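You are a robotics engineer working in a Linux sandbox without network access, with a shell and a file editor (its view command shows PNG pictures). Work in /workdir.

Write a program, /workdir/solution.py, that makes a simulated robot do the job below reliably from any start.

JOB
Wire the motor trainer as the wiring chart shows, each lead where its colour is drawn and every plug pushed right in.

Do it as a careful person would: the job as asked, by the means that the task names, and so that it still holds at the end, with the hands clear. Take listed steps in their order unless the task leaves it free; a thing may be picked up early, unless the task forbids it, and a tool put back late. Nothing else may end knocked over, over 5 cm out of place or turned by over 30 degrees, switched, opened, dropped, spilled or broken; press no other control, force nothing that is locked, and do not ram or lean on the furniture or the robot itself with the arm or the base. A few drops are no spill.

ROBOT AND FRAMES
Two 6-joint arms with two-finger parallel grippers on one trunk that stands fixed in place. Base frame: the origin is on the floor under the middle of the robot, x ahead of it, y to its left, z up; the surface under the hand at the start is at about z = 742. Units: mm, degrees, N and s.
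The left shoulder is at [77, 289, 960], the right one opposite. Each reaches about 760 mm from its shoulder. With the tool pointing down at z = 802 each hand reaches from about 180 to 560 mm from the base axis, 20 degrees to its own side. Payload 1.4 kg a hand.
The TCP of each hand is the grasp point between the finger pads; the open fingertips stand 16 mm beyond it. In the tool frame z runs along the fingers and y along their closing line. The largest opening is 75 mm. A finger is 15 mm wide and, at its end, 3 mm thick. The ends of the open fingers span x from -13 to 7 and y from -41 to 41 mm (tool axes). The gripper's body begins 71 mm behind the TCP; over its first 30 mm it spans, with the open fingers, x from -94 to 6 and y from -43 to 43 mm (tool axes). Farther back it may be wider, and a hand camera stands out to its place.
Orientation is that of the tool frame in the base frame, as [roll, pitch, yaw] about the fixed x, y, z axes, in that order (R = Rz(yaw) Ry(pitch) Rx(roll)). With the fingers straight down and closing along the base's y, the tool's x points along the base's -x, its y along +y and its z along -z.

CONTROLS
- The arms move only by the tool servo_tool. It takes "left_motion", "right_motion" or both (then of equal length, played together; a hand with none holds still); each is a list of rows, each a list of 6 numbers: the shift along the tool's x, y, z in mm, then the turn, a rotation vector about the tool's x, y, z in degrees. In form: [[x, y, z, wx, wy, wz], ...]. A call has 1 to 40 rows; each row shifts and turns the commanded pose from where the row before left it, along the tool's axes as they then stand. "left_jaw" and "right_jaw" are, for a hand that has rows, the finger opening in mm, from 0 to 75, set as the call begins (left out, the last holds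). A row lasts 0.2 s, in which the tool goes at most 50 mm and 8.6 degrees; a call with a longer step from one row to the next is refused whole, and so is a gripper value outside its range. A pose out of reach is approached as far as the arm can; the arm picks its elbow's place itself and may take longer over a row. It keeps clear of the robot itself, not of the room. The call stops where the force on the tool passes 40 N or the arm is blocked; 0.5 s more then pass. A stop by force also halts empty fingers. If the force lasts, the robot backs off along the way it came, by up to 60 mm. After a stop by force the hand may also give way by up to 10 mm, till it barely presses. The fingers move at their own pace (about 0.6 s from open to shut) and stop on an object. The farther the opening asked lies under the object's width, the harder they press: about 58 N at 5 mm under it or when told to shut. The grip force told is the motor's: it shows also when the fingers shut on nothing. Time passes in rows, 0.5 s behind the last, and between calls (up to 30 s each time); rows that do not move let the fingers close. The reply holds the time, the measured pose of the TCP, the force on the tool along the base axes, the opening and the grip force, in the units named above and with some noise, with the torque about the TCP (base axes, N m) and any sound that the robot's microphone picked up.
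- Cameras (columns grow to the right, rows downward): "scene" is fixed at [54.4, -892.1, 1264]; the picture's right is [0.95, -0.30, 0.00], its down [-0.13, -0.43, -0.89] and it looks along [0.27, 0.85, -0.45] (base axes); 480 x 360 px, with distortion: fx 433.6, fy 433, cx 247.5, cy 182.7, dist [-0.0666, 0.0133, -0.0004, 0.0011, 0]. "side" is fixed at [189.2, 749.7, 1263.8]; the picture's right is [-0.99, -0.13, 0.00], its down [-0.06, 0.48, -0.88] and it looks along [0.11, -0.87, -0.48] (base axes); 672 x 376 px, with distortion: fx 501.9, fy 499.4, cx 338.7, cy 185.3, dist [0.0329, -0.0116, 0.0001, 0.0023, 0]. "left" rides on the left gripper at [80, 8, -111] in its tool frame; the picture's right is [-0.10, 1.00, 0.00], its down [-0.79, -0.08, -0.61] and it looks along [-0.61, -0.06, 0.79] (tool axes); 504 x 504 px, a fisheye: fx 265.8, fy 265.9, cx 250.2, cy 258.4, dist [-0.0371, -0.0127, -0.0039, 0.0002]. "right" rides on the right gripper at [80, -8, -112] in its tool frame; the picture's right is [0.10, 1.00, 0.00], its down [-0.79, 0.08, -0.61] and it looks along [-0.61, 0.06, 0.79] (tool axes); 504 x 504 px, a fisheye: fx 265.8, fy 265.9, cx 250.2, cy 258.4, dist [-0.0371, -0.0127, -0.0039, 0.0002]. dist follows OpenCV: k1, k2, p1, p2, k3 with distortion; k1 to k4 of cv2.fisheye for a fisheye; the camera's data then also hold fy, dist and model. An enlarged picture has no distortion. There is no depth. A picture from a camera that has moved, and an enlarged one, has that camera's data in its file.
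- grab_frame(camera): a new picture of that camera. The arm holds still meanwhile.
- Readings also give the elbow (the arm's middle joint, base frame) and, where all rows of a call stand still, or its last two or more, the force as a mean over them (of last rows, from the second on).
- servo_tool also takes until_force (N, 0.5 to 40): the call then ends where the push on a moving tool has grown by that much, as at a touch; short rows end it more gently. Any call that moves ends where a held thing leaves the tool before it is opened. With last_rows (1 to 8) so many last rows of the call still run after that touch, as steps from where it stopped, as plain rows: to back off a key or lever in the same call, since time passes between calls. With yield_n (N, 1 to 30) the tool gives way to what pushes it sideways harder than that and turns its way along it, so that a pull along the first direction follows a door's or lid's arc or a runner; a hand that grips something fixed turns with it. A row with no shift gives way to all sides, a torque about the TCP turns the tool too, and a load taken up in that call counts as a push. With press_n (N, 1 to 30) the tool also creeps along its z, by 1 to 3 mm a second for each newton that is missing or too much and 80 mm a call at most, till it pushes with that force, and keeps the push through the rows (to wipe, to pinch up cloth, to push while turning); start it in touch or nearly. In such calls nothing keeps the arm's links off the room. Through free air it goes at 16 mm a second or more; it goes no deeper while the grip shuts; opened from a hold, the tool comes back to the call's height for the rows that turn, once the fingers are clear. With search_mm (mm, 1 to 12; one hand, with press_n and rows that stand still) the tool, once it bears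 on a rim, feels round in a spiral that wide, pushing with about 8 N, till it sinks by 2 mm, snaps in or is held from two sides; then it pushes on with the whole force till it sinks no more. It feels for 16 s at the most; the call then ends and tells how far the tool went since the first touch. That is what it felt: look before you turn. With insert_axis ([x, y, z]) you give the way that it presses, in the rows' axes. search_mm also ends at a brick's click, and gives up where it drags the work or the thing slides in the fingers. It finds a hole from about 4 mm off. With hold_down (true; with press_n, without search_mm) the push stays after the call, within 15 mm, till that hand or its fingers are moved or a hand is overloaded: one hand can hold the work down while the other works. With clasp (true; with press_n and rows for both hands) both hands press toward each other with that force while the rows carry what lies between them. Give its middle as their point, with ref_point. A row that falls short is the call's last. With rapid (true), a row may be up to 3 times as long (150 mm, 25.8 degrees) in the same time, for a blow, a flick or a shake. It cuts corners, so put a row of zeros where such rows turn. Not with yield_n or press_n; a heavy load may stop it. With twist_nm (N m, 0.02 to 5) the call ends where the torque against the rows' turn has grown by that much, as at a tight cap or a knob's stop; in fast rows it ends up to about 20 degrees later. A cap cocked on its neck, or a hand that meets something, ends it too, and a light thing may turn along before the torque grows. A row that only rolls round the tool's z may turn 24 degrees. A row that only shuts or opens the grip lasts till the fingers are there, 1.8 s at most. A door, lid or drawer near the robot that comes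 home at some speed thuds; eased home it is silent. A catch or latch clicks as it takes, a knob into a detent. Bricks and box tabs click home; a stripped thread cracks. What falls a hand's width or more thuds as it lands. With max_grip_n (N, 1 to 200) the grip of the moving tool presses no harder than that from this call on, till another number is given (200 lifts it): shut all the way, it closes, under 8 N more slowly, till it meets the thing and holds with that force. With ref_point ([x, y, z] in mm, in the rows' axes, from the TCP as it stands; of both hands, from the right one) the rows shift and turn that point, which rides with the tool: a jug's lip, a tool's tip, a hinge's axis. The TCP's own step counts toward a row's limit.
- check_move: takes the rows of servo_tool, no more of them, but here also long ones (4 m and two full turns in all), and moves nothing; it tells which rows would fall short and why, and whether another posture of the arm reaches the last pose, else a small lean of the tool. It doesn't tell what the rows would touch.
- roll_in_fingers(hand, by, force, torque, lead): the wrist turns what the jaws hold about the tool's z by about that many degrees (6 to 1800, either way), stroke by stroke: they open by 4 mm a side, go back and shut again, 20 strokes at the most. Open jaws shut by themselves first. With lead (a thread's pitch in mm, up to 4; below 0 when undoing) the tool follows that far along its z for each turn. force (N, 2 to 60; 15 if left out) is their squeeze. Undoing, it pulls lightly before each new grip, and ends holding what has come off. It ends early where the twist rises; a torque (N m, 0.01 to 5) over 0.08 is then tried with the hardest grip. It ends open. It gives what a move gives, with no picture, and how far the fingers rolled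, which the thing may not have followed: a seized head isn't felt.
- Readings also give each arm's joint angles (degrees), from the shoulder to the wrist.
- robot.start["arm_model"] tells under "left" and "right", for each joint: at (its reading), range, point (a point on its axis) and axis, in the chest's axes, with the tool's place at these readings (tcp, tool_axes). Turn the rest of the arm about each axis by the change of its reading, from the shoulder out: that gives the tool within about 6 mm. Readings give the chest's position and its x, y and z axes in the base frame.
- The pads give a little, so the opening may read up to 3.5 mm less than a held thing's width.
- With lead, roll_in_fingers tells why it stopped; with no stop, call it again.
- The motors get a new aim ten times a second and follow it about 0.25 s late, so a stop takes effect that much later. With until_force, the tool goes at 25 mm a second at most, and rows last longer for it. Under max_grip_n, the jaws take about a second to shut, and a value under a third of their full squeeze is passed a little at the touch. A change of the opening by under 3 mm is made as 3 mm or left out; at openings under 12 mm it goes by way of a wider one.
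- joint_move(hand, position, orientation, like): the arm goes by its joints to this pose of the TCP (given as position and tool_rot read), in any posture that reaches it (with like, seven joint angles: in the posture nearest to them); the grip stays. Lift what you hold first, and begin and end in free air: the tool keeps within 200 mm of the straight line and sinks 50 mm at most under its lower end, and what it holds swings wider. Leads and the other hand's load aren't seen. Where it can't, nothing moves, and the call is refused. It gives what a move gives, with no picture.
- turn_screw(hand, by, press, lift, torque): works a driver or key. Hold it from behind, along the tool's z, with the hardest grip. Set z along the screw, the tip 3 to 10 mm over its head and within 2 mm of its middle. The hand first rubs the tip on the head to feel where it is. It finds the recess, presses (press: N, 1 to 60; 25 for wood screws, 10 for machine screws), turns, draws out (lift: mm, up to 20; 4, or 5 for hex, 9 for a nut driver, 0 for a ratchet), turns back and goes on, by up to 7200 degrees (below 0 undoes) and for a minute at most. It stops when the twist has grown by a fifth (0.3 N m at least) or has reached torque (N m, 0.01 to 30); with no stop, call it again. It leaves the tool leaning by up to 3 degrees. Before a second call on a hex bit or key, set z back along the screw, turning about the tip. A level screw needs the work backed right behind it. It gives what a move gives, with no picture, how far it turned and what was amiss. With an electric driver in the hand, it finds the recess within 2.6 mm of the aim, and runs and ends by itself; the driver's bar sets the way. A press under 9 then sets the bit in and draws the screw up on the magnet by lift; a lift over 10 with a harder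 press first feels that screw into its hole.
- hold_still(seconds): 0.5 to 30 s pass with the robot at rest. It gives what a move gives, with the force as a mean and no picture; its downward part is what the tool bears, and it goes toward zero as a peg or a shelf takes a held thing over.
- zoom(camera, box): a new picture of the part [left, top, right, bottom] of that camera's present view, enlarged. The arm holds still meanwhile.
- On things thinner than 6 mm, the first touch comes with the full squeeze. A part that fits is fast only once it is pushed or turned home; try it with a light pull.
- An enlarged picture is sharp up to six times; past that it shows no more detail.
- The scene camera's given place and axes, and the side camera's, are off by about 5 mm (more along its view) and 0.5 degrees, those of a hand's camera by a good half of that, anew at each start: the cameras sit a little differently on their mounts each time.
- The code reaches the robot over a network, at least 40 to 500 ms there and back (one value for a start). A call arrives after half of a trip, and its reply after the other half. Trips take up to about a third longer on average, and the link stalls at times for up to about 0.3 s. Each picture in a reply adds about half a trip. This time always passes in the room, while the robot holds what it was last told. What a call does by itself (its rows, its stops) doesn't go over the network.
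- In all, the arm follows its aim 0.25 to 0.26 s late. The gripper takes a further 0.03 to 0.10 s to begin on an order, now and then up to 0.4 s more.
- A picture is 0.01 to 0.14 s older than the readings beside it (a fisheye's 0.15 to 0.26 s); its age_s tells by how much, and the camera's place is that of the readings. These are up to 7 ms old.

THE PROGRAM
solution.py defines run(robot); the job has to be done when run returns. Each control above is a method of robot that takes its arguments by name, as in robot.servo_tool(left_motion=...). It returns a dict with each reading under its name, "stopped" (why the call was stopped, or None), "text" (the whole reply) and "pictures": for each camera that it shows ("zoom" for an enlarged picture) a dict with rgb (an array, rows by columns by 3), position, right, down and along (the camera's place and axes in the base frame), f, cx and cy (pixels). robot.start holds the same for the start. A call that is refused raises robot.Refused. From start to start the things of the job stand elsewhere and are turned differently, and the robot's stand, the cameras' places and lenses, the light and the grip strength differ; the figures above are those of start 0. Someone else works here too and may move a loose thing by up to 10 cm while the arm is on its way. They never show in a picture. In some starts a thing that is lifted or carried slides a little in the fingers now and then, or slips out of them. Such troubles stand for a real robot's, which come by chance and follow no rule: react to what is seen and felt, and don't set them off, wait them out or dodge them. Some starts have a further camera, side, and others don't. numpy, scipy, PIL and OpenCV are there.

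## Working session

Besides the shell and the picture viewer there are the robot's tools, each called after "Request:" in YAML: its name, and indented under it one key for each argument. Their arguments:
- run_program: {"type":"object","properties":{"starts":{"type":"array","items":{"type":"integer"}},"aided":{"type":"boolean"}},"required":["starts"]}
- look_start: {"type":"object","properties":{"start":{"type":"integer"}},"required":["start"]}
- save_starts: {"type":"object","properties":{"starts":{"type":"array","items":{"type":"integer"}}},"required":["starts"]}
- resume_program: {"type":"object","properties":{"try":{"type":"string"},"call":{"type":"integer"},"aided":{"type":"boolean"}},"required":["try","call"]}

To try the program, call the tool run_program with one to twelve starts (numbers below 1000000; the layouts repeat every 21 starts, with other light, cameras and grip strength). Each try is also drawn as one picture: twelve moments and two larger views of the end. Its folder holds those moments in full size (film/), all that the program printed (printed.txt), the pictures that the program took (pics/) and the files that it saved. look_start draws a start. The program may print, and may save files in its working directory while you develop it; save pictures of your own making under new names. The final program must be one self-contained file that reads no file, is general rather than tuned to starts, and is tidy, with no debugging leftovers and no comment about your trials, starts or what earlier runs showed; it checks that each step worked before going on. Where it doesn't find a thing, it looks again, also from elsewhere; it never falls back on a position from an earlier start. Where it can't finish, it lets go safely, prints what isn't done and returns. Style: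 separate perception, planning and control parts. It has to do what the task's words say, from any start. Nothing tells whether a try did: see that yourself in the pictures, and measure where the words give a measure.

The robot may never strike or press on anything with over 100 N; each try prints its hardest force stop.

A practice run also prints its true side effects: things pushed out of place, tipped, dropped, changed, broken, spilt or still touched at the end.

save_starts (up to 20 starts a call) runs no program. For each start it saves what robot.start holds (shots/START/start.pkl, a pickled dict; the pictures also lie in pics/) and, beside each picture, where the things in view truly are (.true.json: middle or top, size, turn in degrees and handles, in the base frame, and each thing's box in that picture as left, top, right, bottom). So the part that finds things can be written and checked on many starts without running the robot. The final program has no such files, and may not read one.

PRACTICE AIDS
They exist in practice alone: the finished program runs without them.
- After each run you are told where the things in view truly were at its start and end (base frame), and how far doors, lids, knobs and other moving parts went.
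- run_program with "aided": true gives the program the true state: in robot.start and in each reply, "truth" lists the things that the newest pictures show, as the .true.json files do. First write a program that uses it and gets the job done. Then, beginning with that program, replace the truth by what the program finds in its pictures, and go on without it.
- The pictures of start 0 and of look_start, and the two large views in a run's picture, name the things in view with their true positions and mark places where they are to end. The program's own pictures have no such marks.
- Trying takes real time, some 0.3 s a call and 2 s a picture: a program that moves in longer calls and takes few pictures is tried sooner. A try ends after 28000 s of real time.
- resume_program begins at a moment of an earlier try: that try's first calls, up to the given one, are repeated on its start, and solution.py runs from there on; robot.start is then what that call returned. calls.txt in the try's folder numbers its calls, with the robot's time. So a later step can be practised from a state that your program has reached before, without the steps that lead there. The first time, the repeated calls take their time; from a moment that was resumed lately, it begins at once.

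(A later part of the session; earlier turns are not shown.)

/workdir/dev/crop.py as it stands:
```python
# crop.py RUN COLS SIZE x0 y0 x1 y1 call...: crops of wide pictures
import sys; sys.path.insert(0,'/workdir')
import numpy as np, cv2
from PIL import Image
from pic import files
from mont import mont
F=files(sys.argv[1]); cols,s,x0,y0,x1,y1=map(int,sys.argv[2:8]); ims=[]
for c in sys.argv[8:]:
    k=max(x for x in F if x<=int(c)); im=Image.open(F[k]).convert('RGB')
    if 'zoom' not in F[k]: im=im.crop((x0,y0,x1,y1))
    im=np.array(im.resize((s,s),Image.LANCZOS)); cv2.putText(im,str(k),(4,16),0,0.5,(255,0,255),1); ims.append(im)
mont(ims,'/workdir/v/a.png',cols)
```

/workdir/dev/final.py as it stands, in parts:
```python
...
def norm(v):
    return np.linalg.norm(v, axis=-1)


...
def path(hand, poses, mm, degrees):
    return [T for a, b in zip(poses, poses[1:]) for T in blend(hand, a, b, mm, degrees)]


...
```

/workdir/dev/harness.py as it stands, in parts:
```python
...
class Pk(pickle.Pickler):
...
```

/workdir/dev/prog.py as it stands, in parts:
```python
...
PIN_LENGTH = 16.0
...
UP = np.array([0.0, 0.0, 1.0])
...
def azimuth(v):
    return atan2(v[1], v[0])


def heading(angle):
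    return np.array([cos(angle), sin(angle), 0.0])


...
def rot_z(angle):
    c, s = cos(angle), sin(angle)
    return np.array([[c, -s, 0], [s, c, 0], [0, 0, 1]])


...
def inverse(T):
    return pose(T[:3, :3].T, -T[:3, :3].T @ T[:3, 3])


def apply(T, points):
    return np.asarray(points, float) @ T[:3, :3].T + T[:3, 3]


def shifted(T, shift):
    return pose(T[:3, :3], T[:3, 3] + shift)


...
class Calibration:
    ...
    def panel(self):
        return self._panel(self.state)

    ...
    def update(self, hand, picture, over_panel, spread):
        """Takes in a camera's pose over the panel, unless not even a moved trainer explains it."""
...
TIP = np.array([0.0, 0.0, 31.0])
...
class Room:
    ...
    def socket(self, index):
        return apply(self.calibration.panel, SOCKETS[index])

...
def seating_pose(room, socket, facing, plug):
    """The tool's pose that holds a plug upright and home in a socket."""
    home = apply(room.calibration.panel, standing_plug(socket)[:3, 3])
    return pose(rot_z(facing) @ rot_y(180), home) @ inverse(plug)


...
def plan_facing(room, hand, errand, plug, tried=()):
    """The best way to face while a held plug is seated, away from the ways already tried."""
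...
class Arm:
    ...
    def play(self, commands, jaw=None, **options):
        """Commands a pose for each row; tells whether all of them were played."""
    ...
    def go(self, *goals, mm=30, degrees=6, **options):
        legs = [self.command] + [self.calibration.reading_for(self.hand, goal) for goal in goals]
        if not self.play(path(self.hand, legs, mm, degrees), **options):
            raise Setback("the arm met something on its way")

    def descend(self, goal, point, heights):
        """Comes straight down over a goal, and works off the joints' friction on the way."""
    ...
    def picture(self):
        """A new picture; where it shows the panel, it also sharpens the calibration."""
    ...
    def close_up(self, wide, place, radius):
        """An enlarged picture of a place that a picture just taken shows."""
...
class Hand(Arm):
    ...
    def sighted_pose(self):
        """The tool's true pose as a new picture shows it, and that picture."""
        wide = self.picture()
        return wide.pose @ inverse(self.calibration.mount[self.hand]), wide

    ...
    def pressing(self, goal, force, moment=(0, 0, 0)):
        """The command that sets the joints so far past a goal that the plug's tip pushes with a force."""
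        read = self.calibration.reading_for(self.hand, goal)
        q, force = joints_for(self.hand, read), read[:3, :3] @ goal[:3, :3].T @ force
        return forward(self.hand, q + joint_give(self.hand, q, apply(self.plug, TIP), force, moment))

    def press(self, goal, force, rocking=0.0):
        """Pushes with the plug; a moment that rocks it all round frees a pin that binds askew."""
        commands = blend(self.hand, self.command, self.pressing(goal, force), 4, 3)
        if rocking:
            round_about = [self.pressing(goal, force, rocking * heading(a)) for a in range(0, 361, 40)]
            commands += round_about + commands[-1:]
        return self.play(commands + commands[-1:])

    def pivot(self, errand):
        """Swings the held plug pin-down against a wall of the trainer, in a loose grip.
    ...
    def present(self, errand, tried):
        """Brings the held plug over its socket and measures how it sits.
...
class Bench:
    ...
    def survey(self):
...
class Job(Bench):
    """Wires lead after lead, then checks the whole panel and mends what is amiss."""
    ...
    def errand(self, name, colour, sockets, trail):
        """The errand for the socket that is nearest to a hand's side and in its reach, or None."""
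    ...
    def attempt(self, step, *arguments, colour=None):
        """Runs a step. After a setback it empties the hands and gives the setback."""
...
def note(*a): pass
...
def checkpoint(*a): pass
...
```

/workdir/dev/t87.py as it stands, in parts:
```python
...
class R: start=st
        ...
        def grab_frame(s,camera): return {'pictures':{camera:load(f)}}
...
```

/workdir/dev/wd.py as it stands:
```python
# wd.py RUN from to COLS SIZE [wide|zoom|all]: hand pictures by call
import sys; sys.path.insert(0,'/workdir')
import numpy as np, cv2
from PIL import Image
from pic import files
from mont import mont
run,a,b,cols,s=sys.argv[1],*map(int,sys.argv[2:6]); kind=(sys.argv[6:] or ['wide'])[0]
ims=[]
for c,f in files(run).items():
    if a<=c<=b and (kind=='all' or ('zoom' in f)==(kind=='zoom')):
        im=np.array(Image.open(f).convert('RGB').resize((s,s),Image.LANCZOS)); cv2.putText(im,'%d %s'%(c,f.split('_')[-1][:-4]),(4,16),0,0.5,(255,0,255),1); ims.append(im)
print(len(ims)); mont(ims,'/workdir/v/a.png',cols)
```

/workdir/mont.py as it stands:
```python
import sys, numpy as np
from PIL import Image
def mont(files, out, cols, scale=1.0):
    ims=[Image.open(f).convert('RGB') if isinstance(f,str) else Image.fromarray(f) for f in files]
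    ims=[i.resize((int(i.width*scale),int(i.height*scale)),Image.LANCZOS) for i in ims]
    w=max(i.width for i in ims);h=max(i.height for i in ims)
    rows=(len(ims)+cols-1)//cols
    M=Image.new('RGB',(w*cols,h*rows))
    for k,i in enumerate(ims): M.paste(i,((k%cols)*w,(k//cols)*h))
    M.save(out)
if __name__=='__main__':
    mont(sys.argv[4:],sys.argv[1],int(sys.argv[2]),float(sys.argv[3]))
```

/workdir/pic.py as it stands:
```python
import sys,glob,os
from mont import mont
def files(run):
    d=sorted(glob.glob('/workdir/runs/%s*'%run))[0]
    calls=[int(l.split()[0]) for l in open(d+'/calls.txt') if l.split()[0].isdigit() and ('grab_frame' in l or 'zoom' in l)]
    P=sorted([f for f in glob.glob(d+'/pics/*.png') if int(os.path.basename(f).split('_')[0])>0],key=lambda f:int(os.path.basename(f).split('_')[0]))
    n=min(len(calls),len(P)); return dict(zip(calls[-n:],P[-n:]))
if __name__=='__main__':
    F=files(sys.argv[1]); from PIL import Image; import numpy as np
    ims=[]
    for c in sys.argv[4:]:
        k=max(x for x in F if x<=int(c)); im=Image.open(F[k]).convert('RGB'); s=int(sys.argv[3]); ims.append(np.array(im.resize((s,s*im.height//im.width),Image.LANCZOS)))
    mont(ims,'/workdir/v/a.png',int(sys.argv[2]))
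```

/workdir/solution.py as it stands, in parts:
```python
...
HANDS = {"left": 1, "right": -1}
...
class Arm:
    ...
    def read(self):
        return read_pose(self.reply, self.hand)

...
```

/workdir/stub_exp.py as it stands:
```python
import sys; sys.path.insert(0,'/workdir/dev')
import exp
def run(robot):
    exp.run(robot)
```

View /workdir/v/b.png

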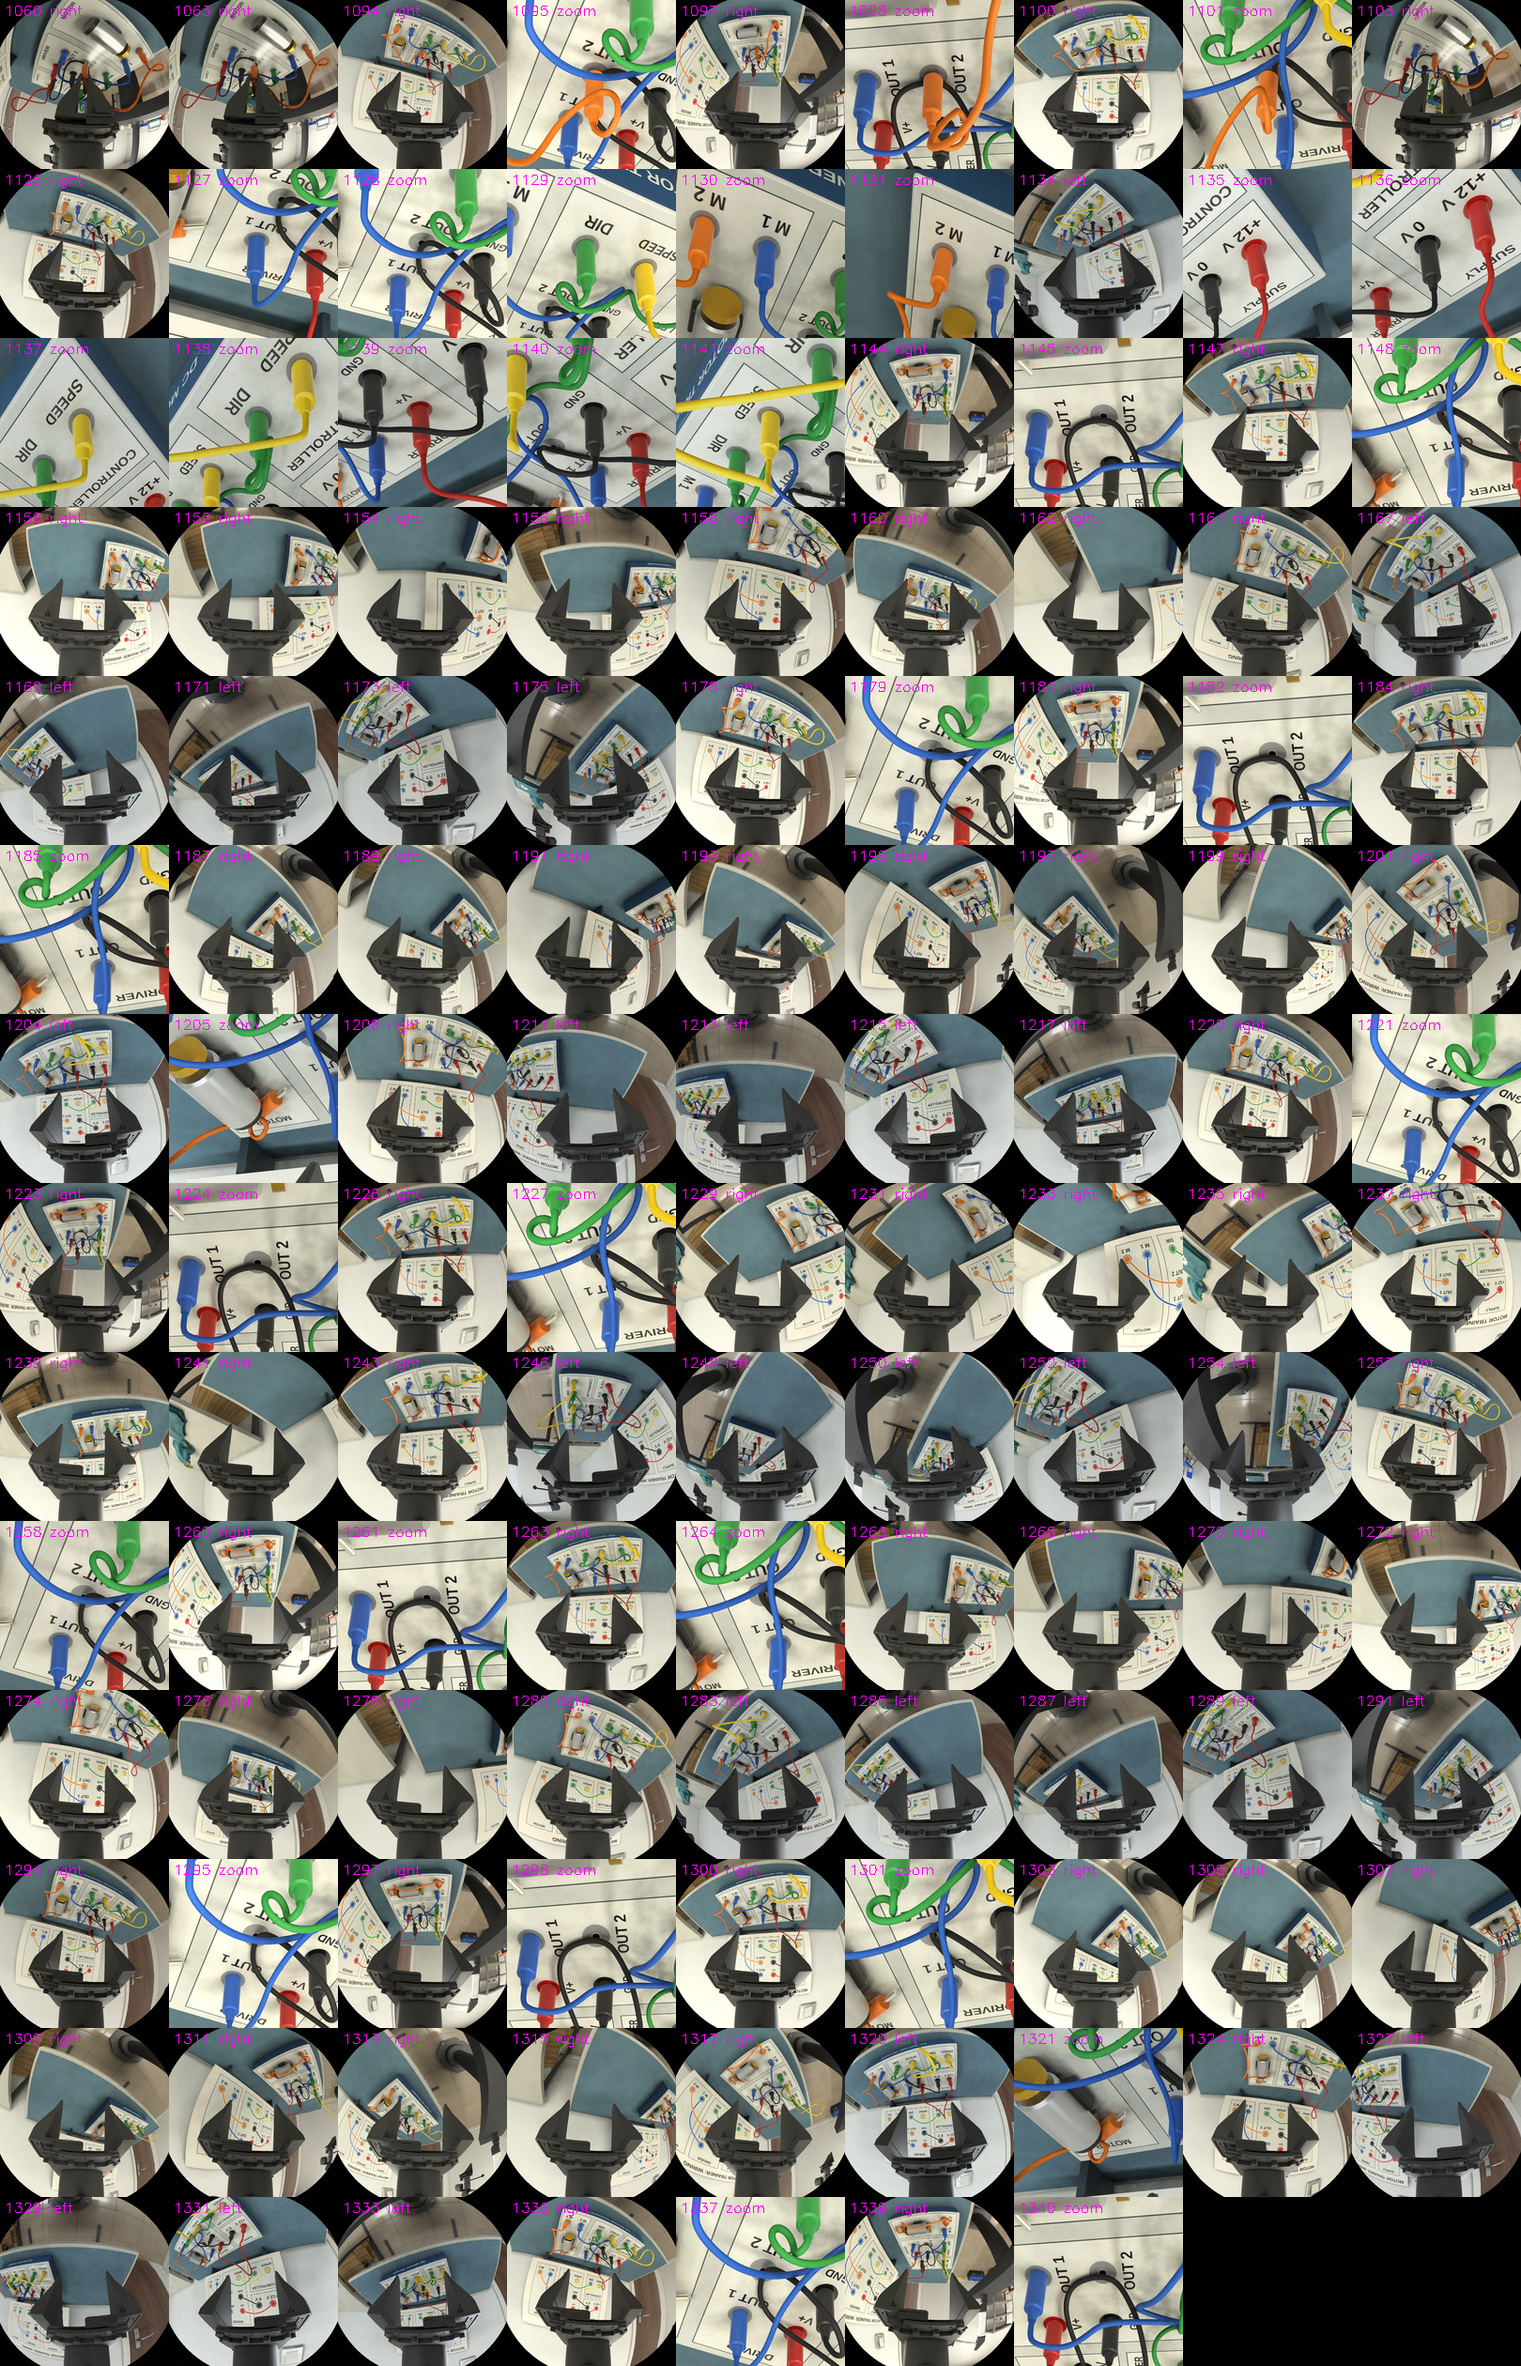

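View /workdir/v/a.png

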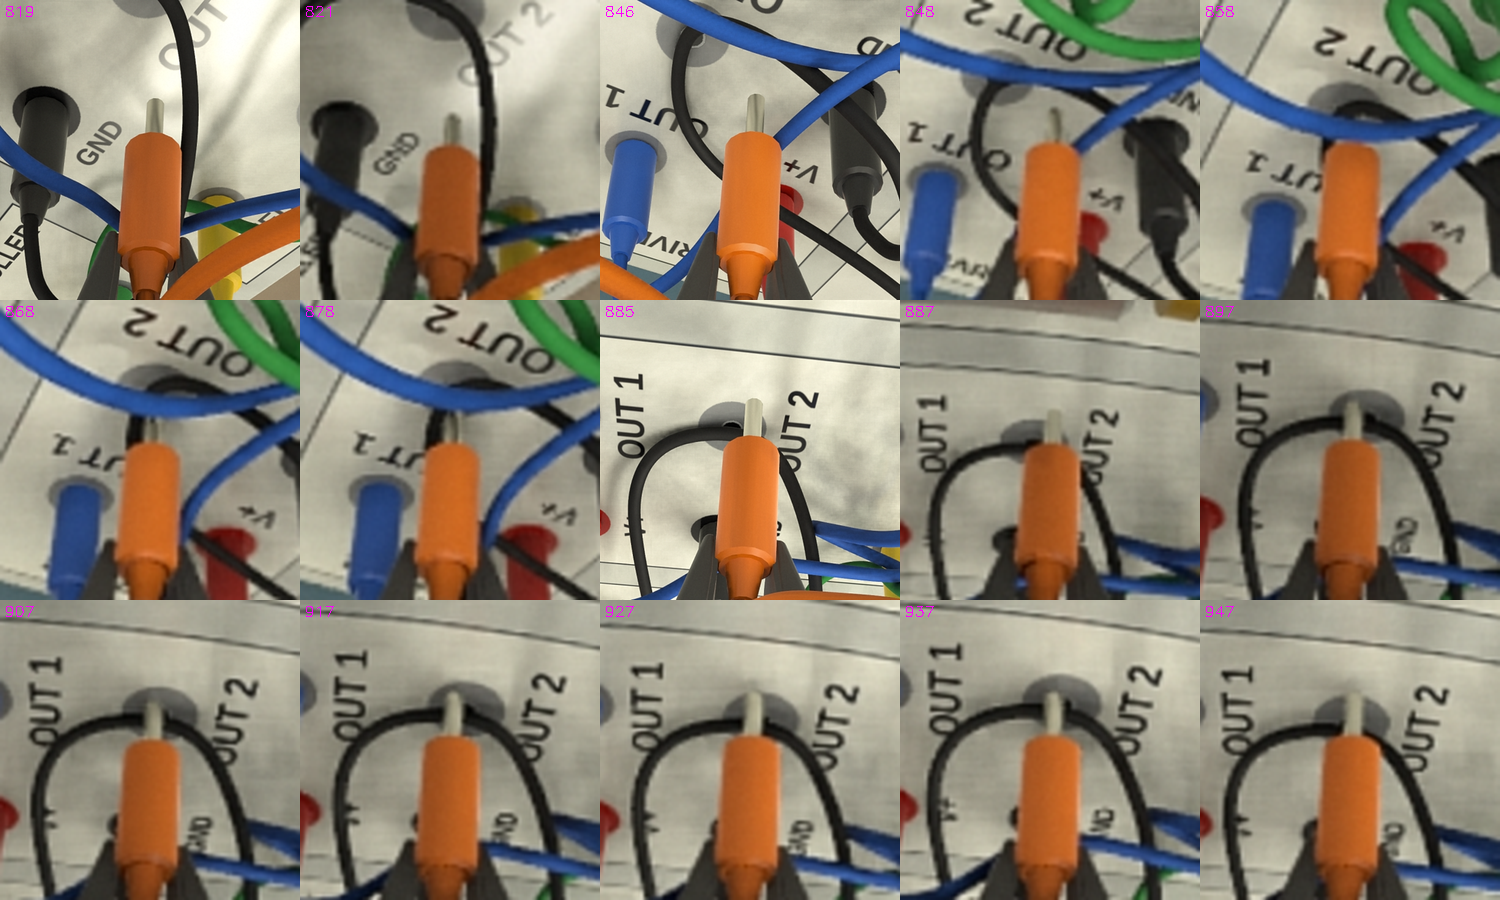

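```bash
cd /workdir; awk '$1>=1060 && $1<=1127 {printf "%s:%.1f%s ", $1, $2-p, ($4=="servo_tool"?"":substr($4,1,1))} {p=$2}' runs/061_start219/calls.txt; echo; ls runs/061_start219/film | tr '\n' ' '; cd dev; python3 crop.py 061_start219 4 380 130 60 380 310 1063 1103 1126 1205
```

```text
1060:0.1g 1061:1.8 1062:0.7 1063:0.1g 1064:1.0 1065:1.0 1066:0.9 1067:0.7 1068:0.8 1069:1.9 1070:2.4 1071:2.0 1072:3.2 1073:3.2 1074:3.6 1075:3.7 1076:5.0 1077:4.7 1078:3.8 1079:4.0 1080:3.8 1081:4.0 1082:8.4 1083:3.8 1084:1.4 1085:1.4 1086:0.8 1087:0.8 1088:0.8 1089:0.8 1090:0.8 1091:0.8 1092:0.8 1093:4.9 1094:0.1g 1095:0.3z 1096:3.6 1097:0.0g 1098:0.3z 1099:5.3 1100:0.1g 1101:0.2z 1102:7.0 1103:0.1g 1104:1.4 1105:1.2 1106:1.0 1107:0.8 1108:1.8 1109:4.9 1110:3.9 1111:3.8 1112:3.8 1113:4.0 1114:8.4 1115:4.4 1116:1.4 1117:1.6 1118:0.9 1119:0.9 1120:0.9 1121:0.8 1122:0.8 1123:0.8 1124:0.8 1125:4.8 1126:0.1g 1127:0.3z 
00_0s.png 01_83s.png 02_182s.png 03_290s.png 04_570s.png 05_890s.png 06_1217s.png 07_1664s.png 08_2272s.png 09_2659s.png 10_3108s.png 11_3571s.png 
```

View /workdir/v/a.png

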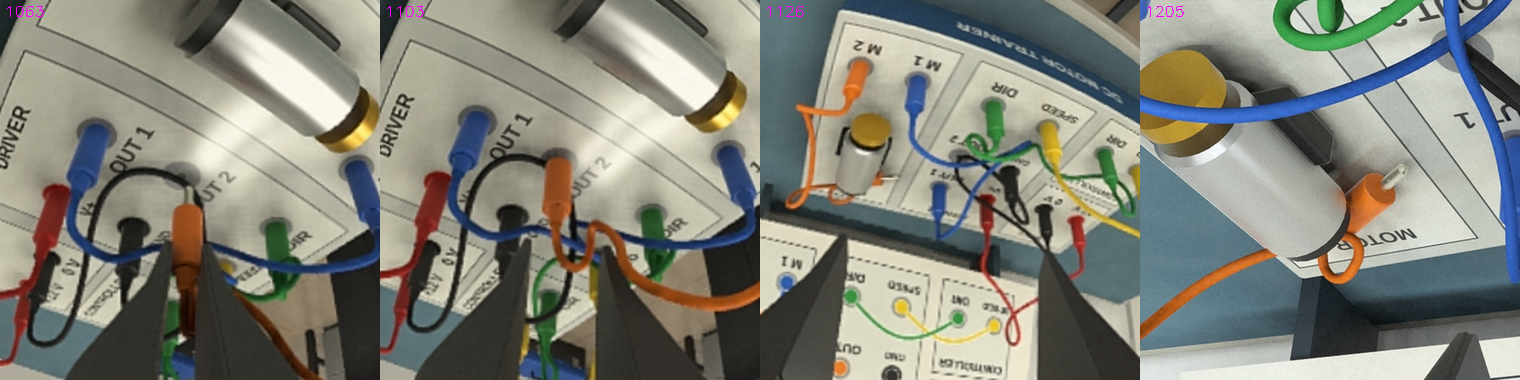

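```bash
cd /workdir; cat runs/061_start22[124]/printed.txt | head -20; grep -vE "servo_tool$|grab_frame$|zoom$" runs/061_start22[124]/calls.txt | head; cat > dev/cs.py <<'EOF'
# cs.py RUN: compact structure of an unlogged run: pictures, with the number and time of the moves between
import sys,glob,os; sys.path.insert(0,'/workdir')
from pic import files
F=files(sys.argv[1]); d=glob.glob('/workdir/runs/%s*'%sys.argv[1])[0]; a,b=map(int,sys.argv[2:4]); p=0; out=[]
for l in open(d+'/calls.txt'):
    w=l.split()
    if not w[0].isdigit(): continue
    n,t=int(w[0]),float(w[1])
    if a<=n<=b: out.append('%.1f'%(t-p) if w[3]=='servo_tool' else 'z' if w[3]=='zoom' else '[%d%s]'%(n,F[n].split('_')[-1][0]))
    p=t
print(' '.join(out))
EOF
cd dev; python3 wd.py 061_start224 0 1200 16 100 zoom
```

```text
157
```

View /workdir/v/a.png

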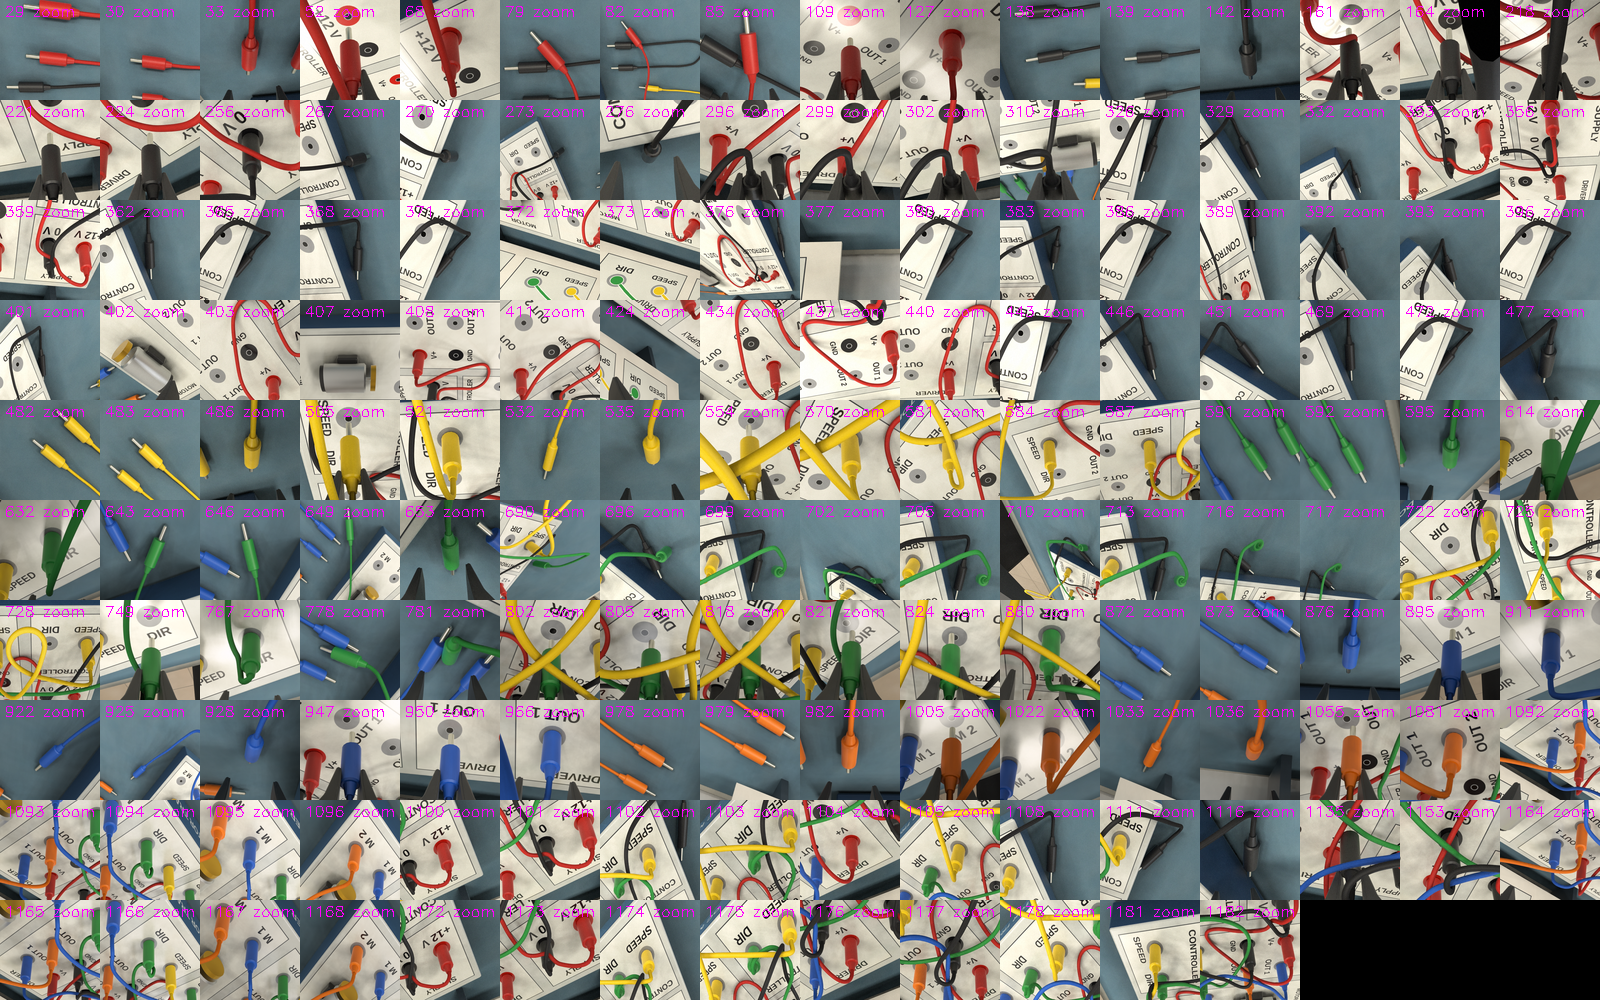

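```bash
cd /workdir/dev; cat > cz.py <<'EOF'
# cz.py RUN colour COLS SIZE [from to]: close-ups with that colour in their middle
import sys; sys.path.insert(0,'/workdir')
import numpy as np, cv2
from PIL import Image
from pic import files
from mont import mont
T={"red": (0.62, 0.20, 0.18), "black": (0.34, 0.335, 0.325), "yellow": (0.48, 0.40, 0.12),"green": (0.23, 0.50, 0.27), "blue": (0.18, 0.29, 0.53), "orange": (0.56, 0.305, 0.135)}
a,b=map(int,sys.argv[5:7] or (0,9999)); s=int(sys.argv[4]); ims=[]
for c,f in files(sys.argv[1]).items():
    if 'zoom' in f and a<=c<=b:
        im=np.array(Image.open(f).convert('RGB')); h=im.shape[0]//2; m=im[h-20:h+20,h-20:h+20].reshape(-1,3).astype(float); l=m.sum(1,keepdims=True); m/=l+1
        if ((np.linalg.norm(m-T[sys.argv[2]],axis=1)<0.07)&((l[:,0]<260)|(sys.argv[2]!='black'))).mean()>0.4:
            im=cv2.resize(im,(s,s),interpolation=cv2.INTER_AREA); cv2.putText(im,str(c),(4,16),0,0.5,(255,0,255),1); ims.append(im)
print(len(ims)); mont(ims,'/workdir/v/a.png',int(sys.argv[3]))
EOF
python3 cz.py 061_start220 yellow 6 250
```

```text
11
```

View /workdir/v/a.png

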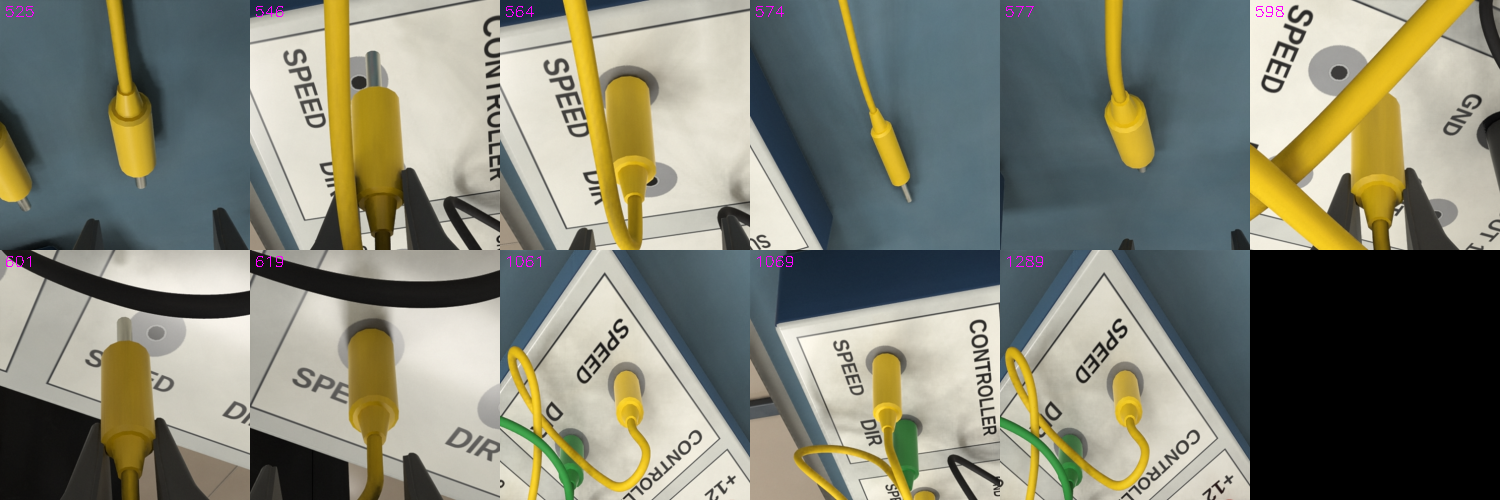

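```bash
cd /workdir; sed -n '/^class Calibration/,/def true/p' src/b_panel.py | head -60; cat > dev/exp.py <<'EOF'
import harness, prog, pickle
from prog import *
def sweep(h,errand,facing,way,reach=32):
    mouth=shifted(seating_pose(h.room,errand.socket,facing,h.plug),PIN_LENGTH*UP); tip=apply(h.plug,TIP)
    first=shifted(mouth,7*heading(way+90)-14*heading(way))
    h.go(shifted(first,13*UP),mm=8,degrees=3)
    tool,_=h.sighted_pose(); first=first@inverse(tool)@h.pose
    h.descend(first,tip,(8,4,0))
    h.press(first,-4*UP)
    off=lambda: (apply(h.pose,tip)-apply(first,tip))@rot_z(way)
    prog.note('down',off(),h.force)
    h.play([h.pressing(shifted(first,d*heading(way)),-4*UP+2*heading(way)) for d in np.arange(3,14+reach,4)])
    prog.note('swept',way,off(),h.force,h.gap); h.picture()
    h.go(shifted(h.pose,20*UP),mm=6)
    h.go(shifted(mouth,22*UP),mm=8)
    h.close_up(h.picture(),h.room.socket(errand.socket),35)
def main(R):
    job=Job(R)
    job.room.plugged.update({0:'red',4:'red',1:'black',6:'black',2:'yellow',8:'yellow',3:'green',9:'green',5:'blue',10:'blue',11:'orange'})
    job.survey(); prog.checkpoint(job,'surveyed')
    def seat(hand,errand):
        for _ in range(3):
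            if plan_facing(job.room,hand.hand,errand,hand.plug) is None: hand.pivot(errand)
            facing=hand.present(errand,[])
            if facing is not None: break
        a=azimuth(job.calibration.panel[:3,0]); prog.checkpoint(job,'present',facing,a)
        for way in (135,225,45,315,180): sweep(hand,errand,facing,a+way)
        raise KeyboardInterrupt
    job.seat=seat
    try:
        for _ in range(3): job.attempt(job.plug_in,'orange',colour='orange')
    except KeyboardInterrupt: pass
def run(robot):
    prog.run=main
    real=harness.Pk.dump
    class P(harness.Pk):
        def dump(s,job):
            seat=job.__dict__.pop('seat',None); real(s,job)
            if seat: job.seat=seat
    harness.Pk=P
    harness.go(robot)
EOF
awk '$1>=945 && $1<=958' runs/061_start219/calls.txt | tr '\n' ';'
```

```text
class Calibration:
    """Estimates where the panel lies and how the hands truly stand, from views of the panel.

    Each arm has offsets of its joints, a sag of four joints under its weight, and offsets of
    its tool and its shoulder. A Kalman filter follows these and the panel's place and turn.
    """

    ARM_MEAN = np.r_[np.zeros(6), 0.07, 0.02, 0.45, 0.8, np.zeros(12)]
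    ARM_SPREAD = np.r_[[2] * 6, 0.04, 0.06, 0.2, 0.35, [4] * 3, [0.7] * 3, [4] * 3, [0.7] * 3]
    LINK_WEIGHTS = np.array([1.3, 1.0, 0.7, 0.9]) * 9.81e-3
    PANEL_SHIFT = np.array([60.0, 60.0, 15.0])  # how far the loose trainer may be moved
    MODEL_NOISE = np.diag([0.7] * 3 + [0.15] * 3) ** 2

    def __init__(self, start):
        self.read_mount = {hand: inverse(read_pose(start, hand)) @ Picture(start["pictures"][hand]).read
                           for hand in HANDS}
        self.mount = dict(self.read_mount)
        self.state = np.r_[self.ARM_MEAN, self.ARM_MEAN, 420.0, 0.0, 0.0]
        self.covariance = np.diag(np.r_[self.ARM_SPREAD, self.ARM_SPREAD, 200, 200, 20] ** 2)
        self.unmoved = np.eye(4)  # the panel's first place in its present frame

    @staticmethod
    def _panel(state):
        return pose(rot_z(state[-1] - 90), [state[-3], state[-2], PANEL_Z])

    @property
    def panel(self):
        return self._panel(self.state)

    @property
    def bench(self):
        """A frame that is fixed to the table: the panel's, before the trainer was ever moved."""
        return self.panel @ self.unmoved

    def _true(self, hand, read, state):
        size = len(self.ARM_MEAN)
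        errors = state[:size] if hand == "left" else state[size:2 * size]
        q = joints_for(hand, read)
        tool, points, axes = chain(hand, q)
        middles = np.array([points[1:3].mean(0), points[2:4].mean(0), points[4],
                            points[4] + 70 * tool[:3, 2]])
        bend = errors[:6].copy()
        for j in range(1, 5):
            lever = self.LINK_WEIGHTS[j - 1:] @ (middles[j - 1:] - points[j])
            bend[j] += errors[5 + j] * (lever[0] * axes[j, 1] - lever[1] * axes[j, 0])
        base = pose(np.eye(3), points[0])
        return (base @ step_pose(errors[16:]) @ inverse(base) @ forward(hand, q + bend)
                @ inverse(tool) @ read @ step_pose(errors[10:16]))

    def true(self, hand, read):
945 1518.3 s servo_tool;946 1520.3 s servo_tool;947 1520.4 s grab_frame;948 1522.4 s servo_tool;949 1523.4 s servo_tool;950 1538.7 s servo_tool;951 1540.3 s servo_tool;952 1541.7 s servo_tool;953 1543.1 s servo_tool;954 1544.8 s servo_tool;955 1546.4 s servo_tool;956 1546.5 s grab_frame;957 1547.0 s zoom;958 1550.7 s servo_tool;
```

```bash
cd /workdir; python3 - <<'EOF'
s=open('dev/exp.py').read()
s=s.replace("""def main(R):
    job=Job(R)""","""def main(R):
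    R.start=dict(R.hold_still(seconds=0.5)); R.start['pictures']={h:R.grab_frame(camera=h)['pictures'][h] for h in HANDS}
    job=Job(R)""")
open('dev/exp.py','w').write(s)
EOF
cp stub_exp.py solution.py
```

```text
(no output)
```

Request:
resume_program:
  try: "061_start219"
  call: 955

```text
start 219: the program ran to its end; ended at 1801 s after 132 calls; force stops 0; side effects: none; picture: runs/062_start219/film.png
truly, at the start (base frame, mm): red patch lead middle [462.0, 220.0, 745.0]; red plug middle [427.0, 129.0, 748.0], turned -8.0 degrees; red plug middle [468.0, 123.0, 748.0], turned -8.0 degrees; black patch lead middle [541.0, 231.0, 745.0]; black plug middle [508.0, 140.0, 748.0], turned -6.0 degrees; black plug middle [550.0, 135.0, 748.0], turned 169.0 degrees; yellow patch lead middle [684.0, 214.0, 745.0]; yellow plug middle [653.0, 122.0, 748.0], turned -4.0 degrees; yellow plug middle [695.0, 118.0, 748.0], turned -4.0 degrees; green patch lead middle [459.0, -378.0, 745.0]; green plug middle [397.0, -303.0, 748.0], turned -157.0 degrees; green plug middle [435.0, -284.0, 748.0], turned 29.0 degrees; blue patch lead middle [540.0, -423.0, 746.0]; blue plug middle [519.0, -327.0, 748.0], turned 0.0 degrees; blue plug middle [561.0, -329.0, 748.0], turned -1.0 degrees; orange patch lead middle [580.0, -384.0, 745.0]
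truly, at the end (base frame, mm): red patch lead middle [568.0, -4.0, 867.0]; red plug middle [540.0, -58.0, 803.0], turned 137.0 degrees; red plug middle [523.0, 37.0, 803.0], turned -28.0 degrees; black patch lead middle [505.0, -63.0, 825.0]; black plug middle [525.0, -3.0, 803.0], turned 9.0 degrees; black plug middle [497.0, -60.0, 803.0], turned -13.0 degrees; yellow patch lead middle [401.0, -16.0, 873.0]; yellow plug middle [431.0, 32.0, 803.0], turned -40.0 degrees; yellow plug middle [437.0, -64.0, 803.0], turned -23.0 degrees; green patch lead middle [444.0, -53.0, 825.0]; green plug middle [439.0, -109.0, 803.0], turned 21.0 degrees; green plug middle [434.0, -8.0, 803.0], turned -70.0 degrees; blue patch lead middle [478.0, -107.0, 827.0]; blue plug middle [543.0, -104.0, 803.0], turned -59.0 degrees; blue plug middle [442.0, -165.0, 803.0], turned -129.0 degrees; orange patch lead middle [444.0, -298.0, 790.0]
```

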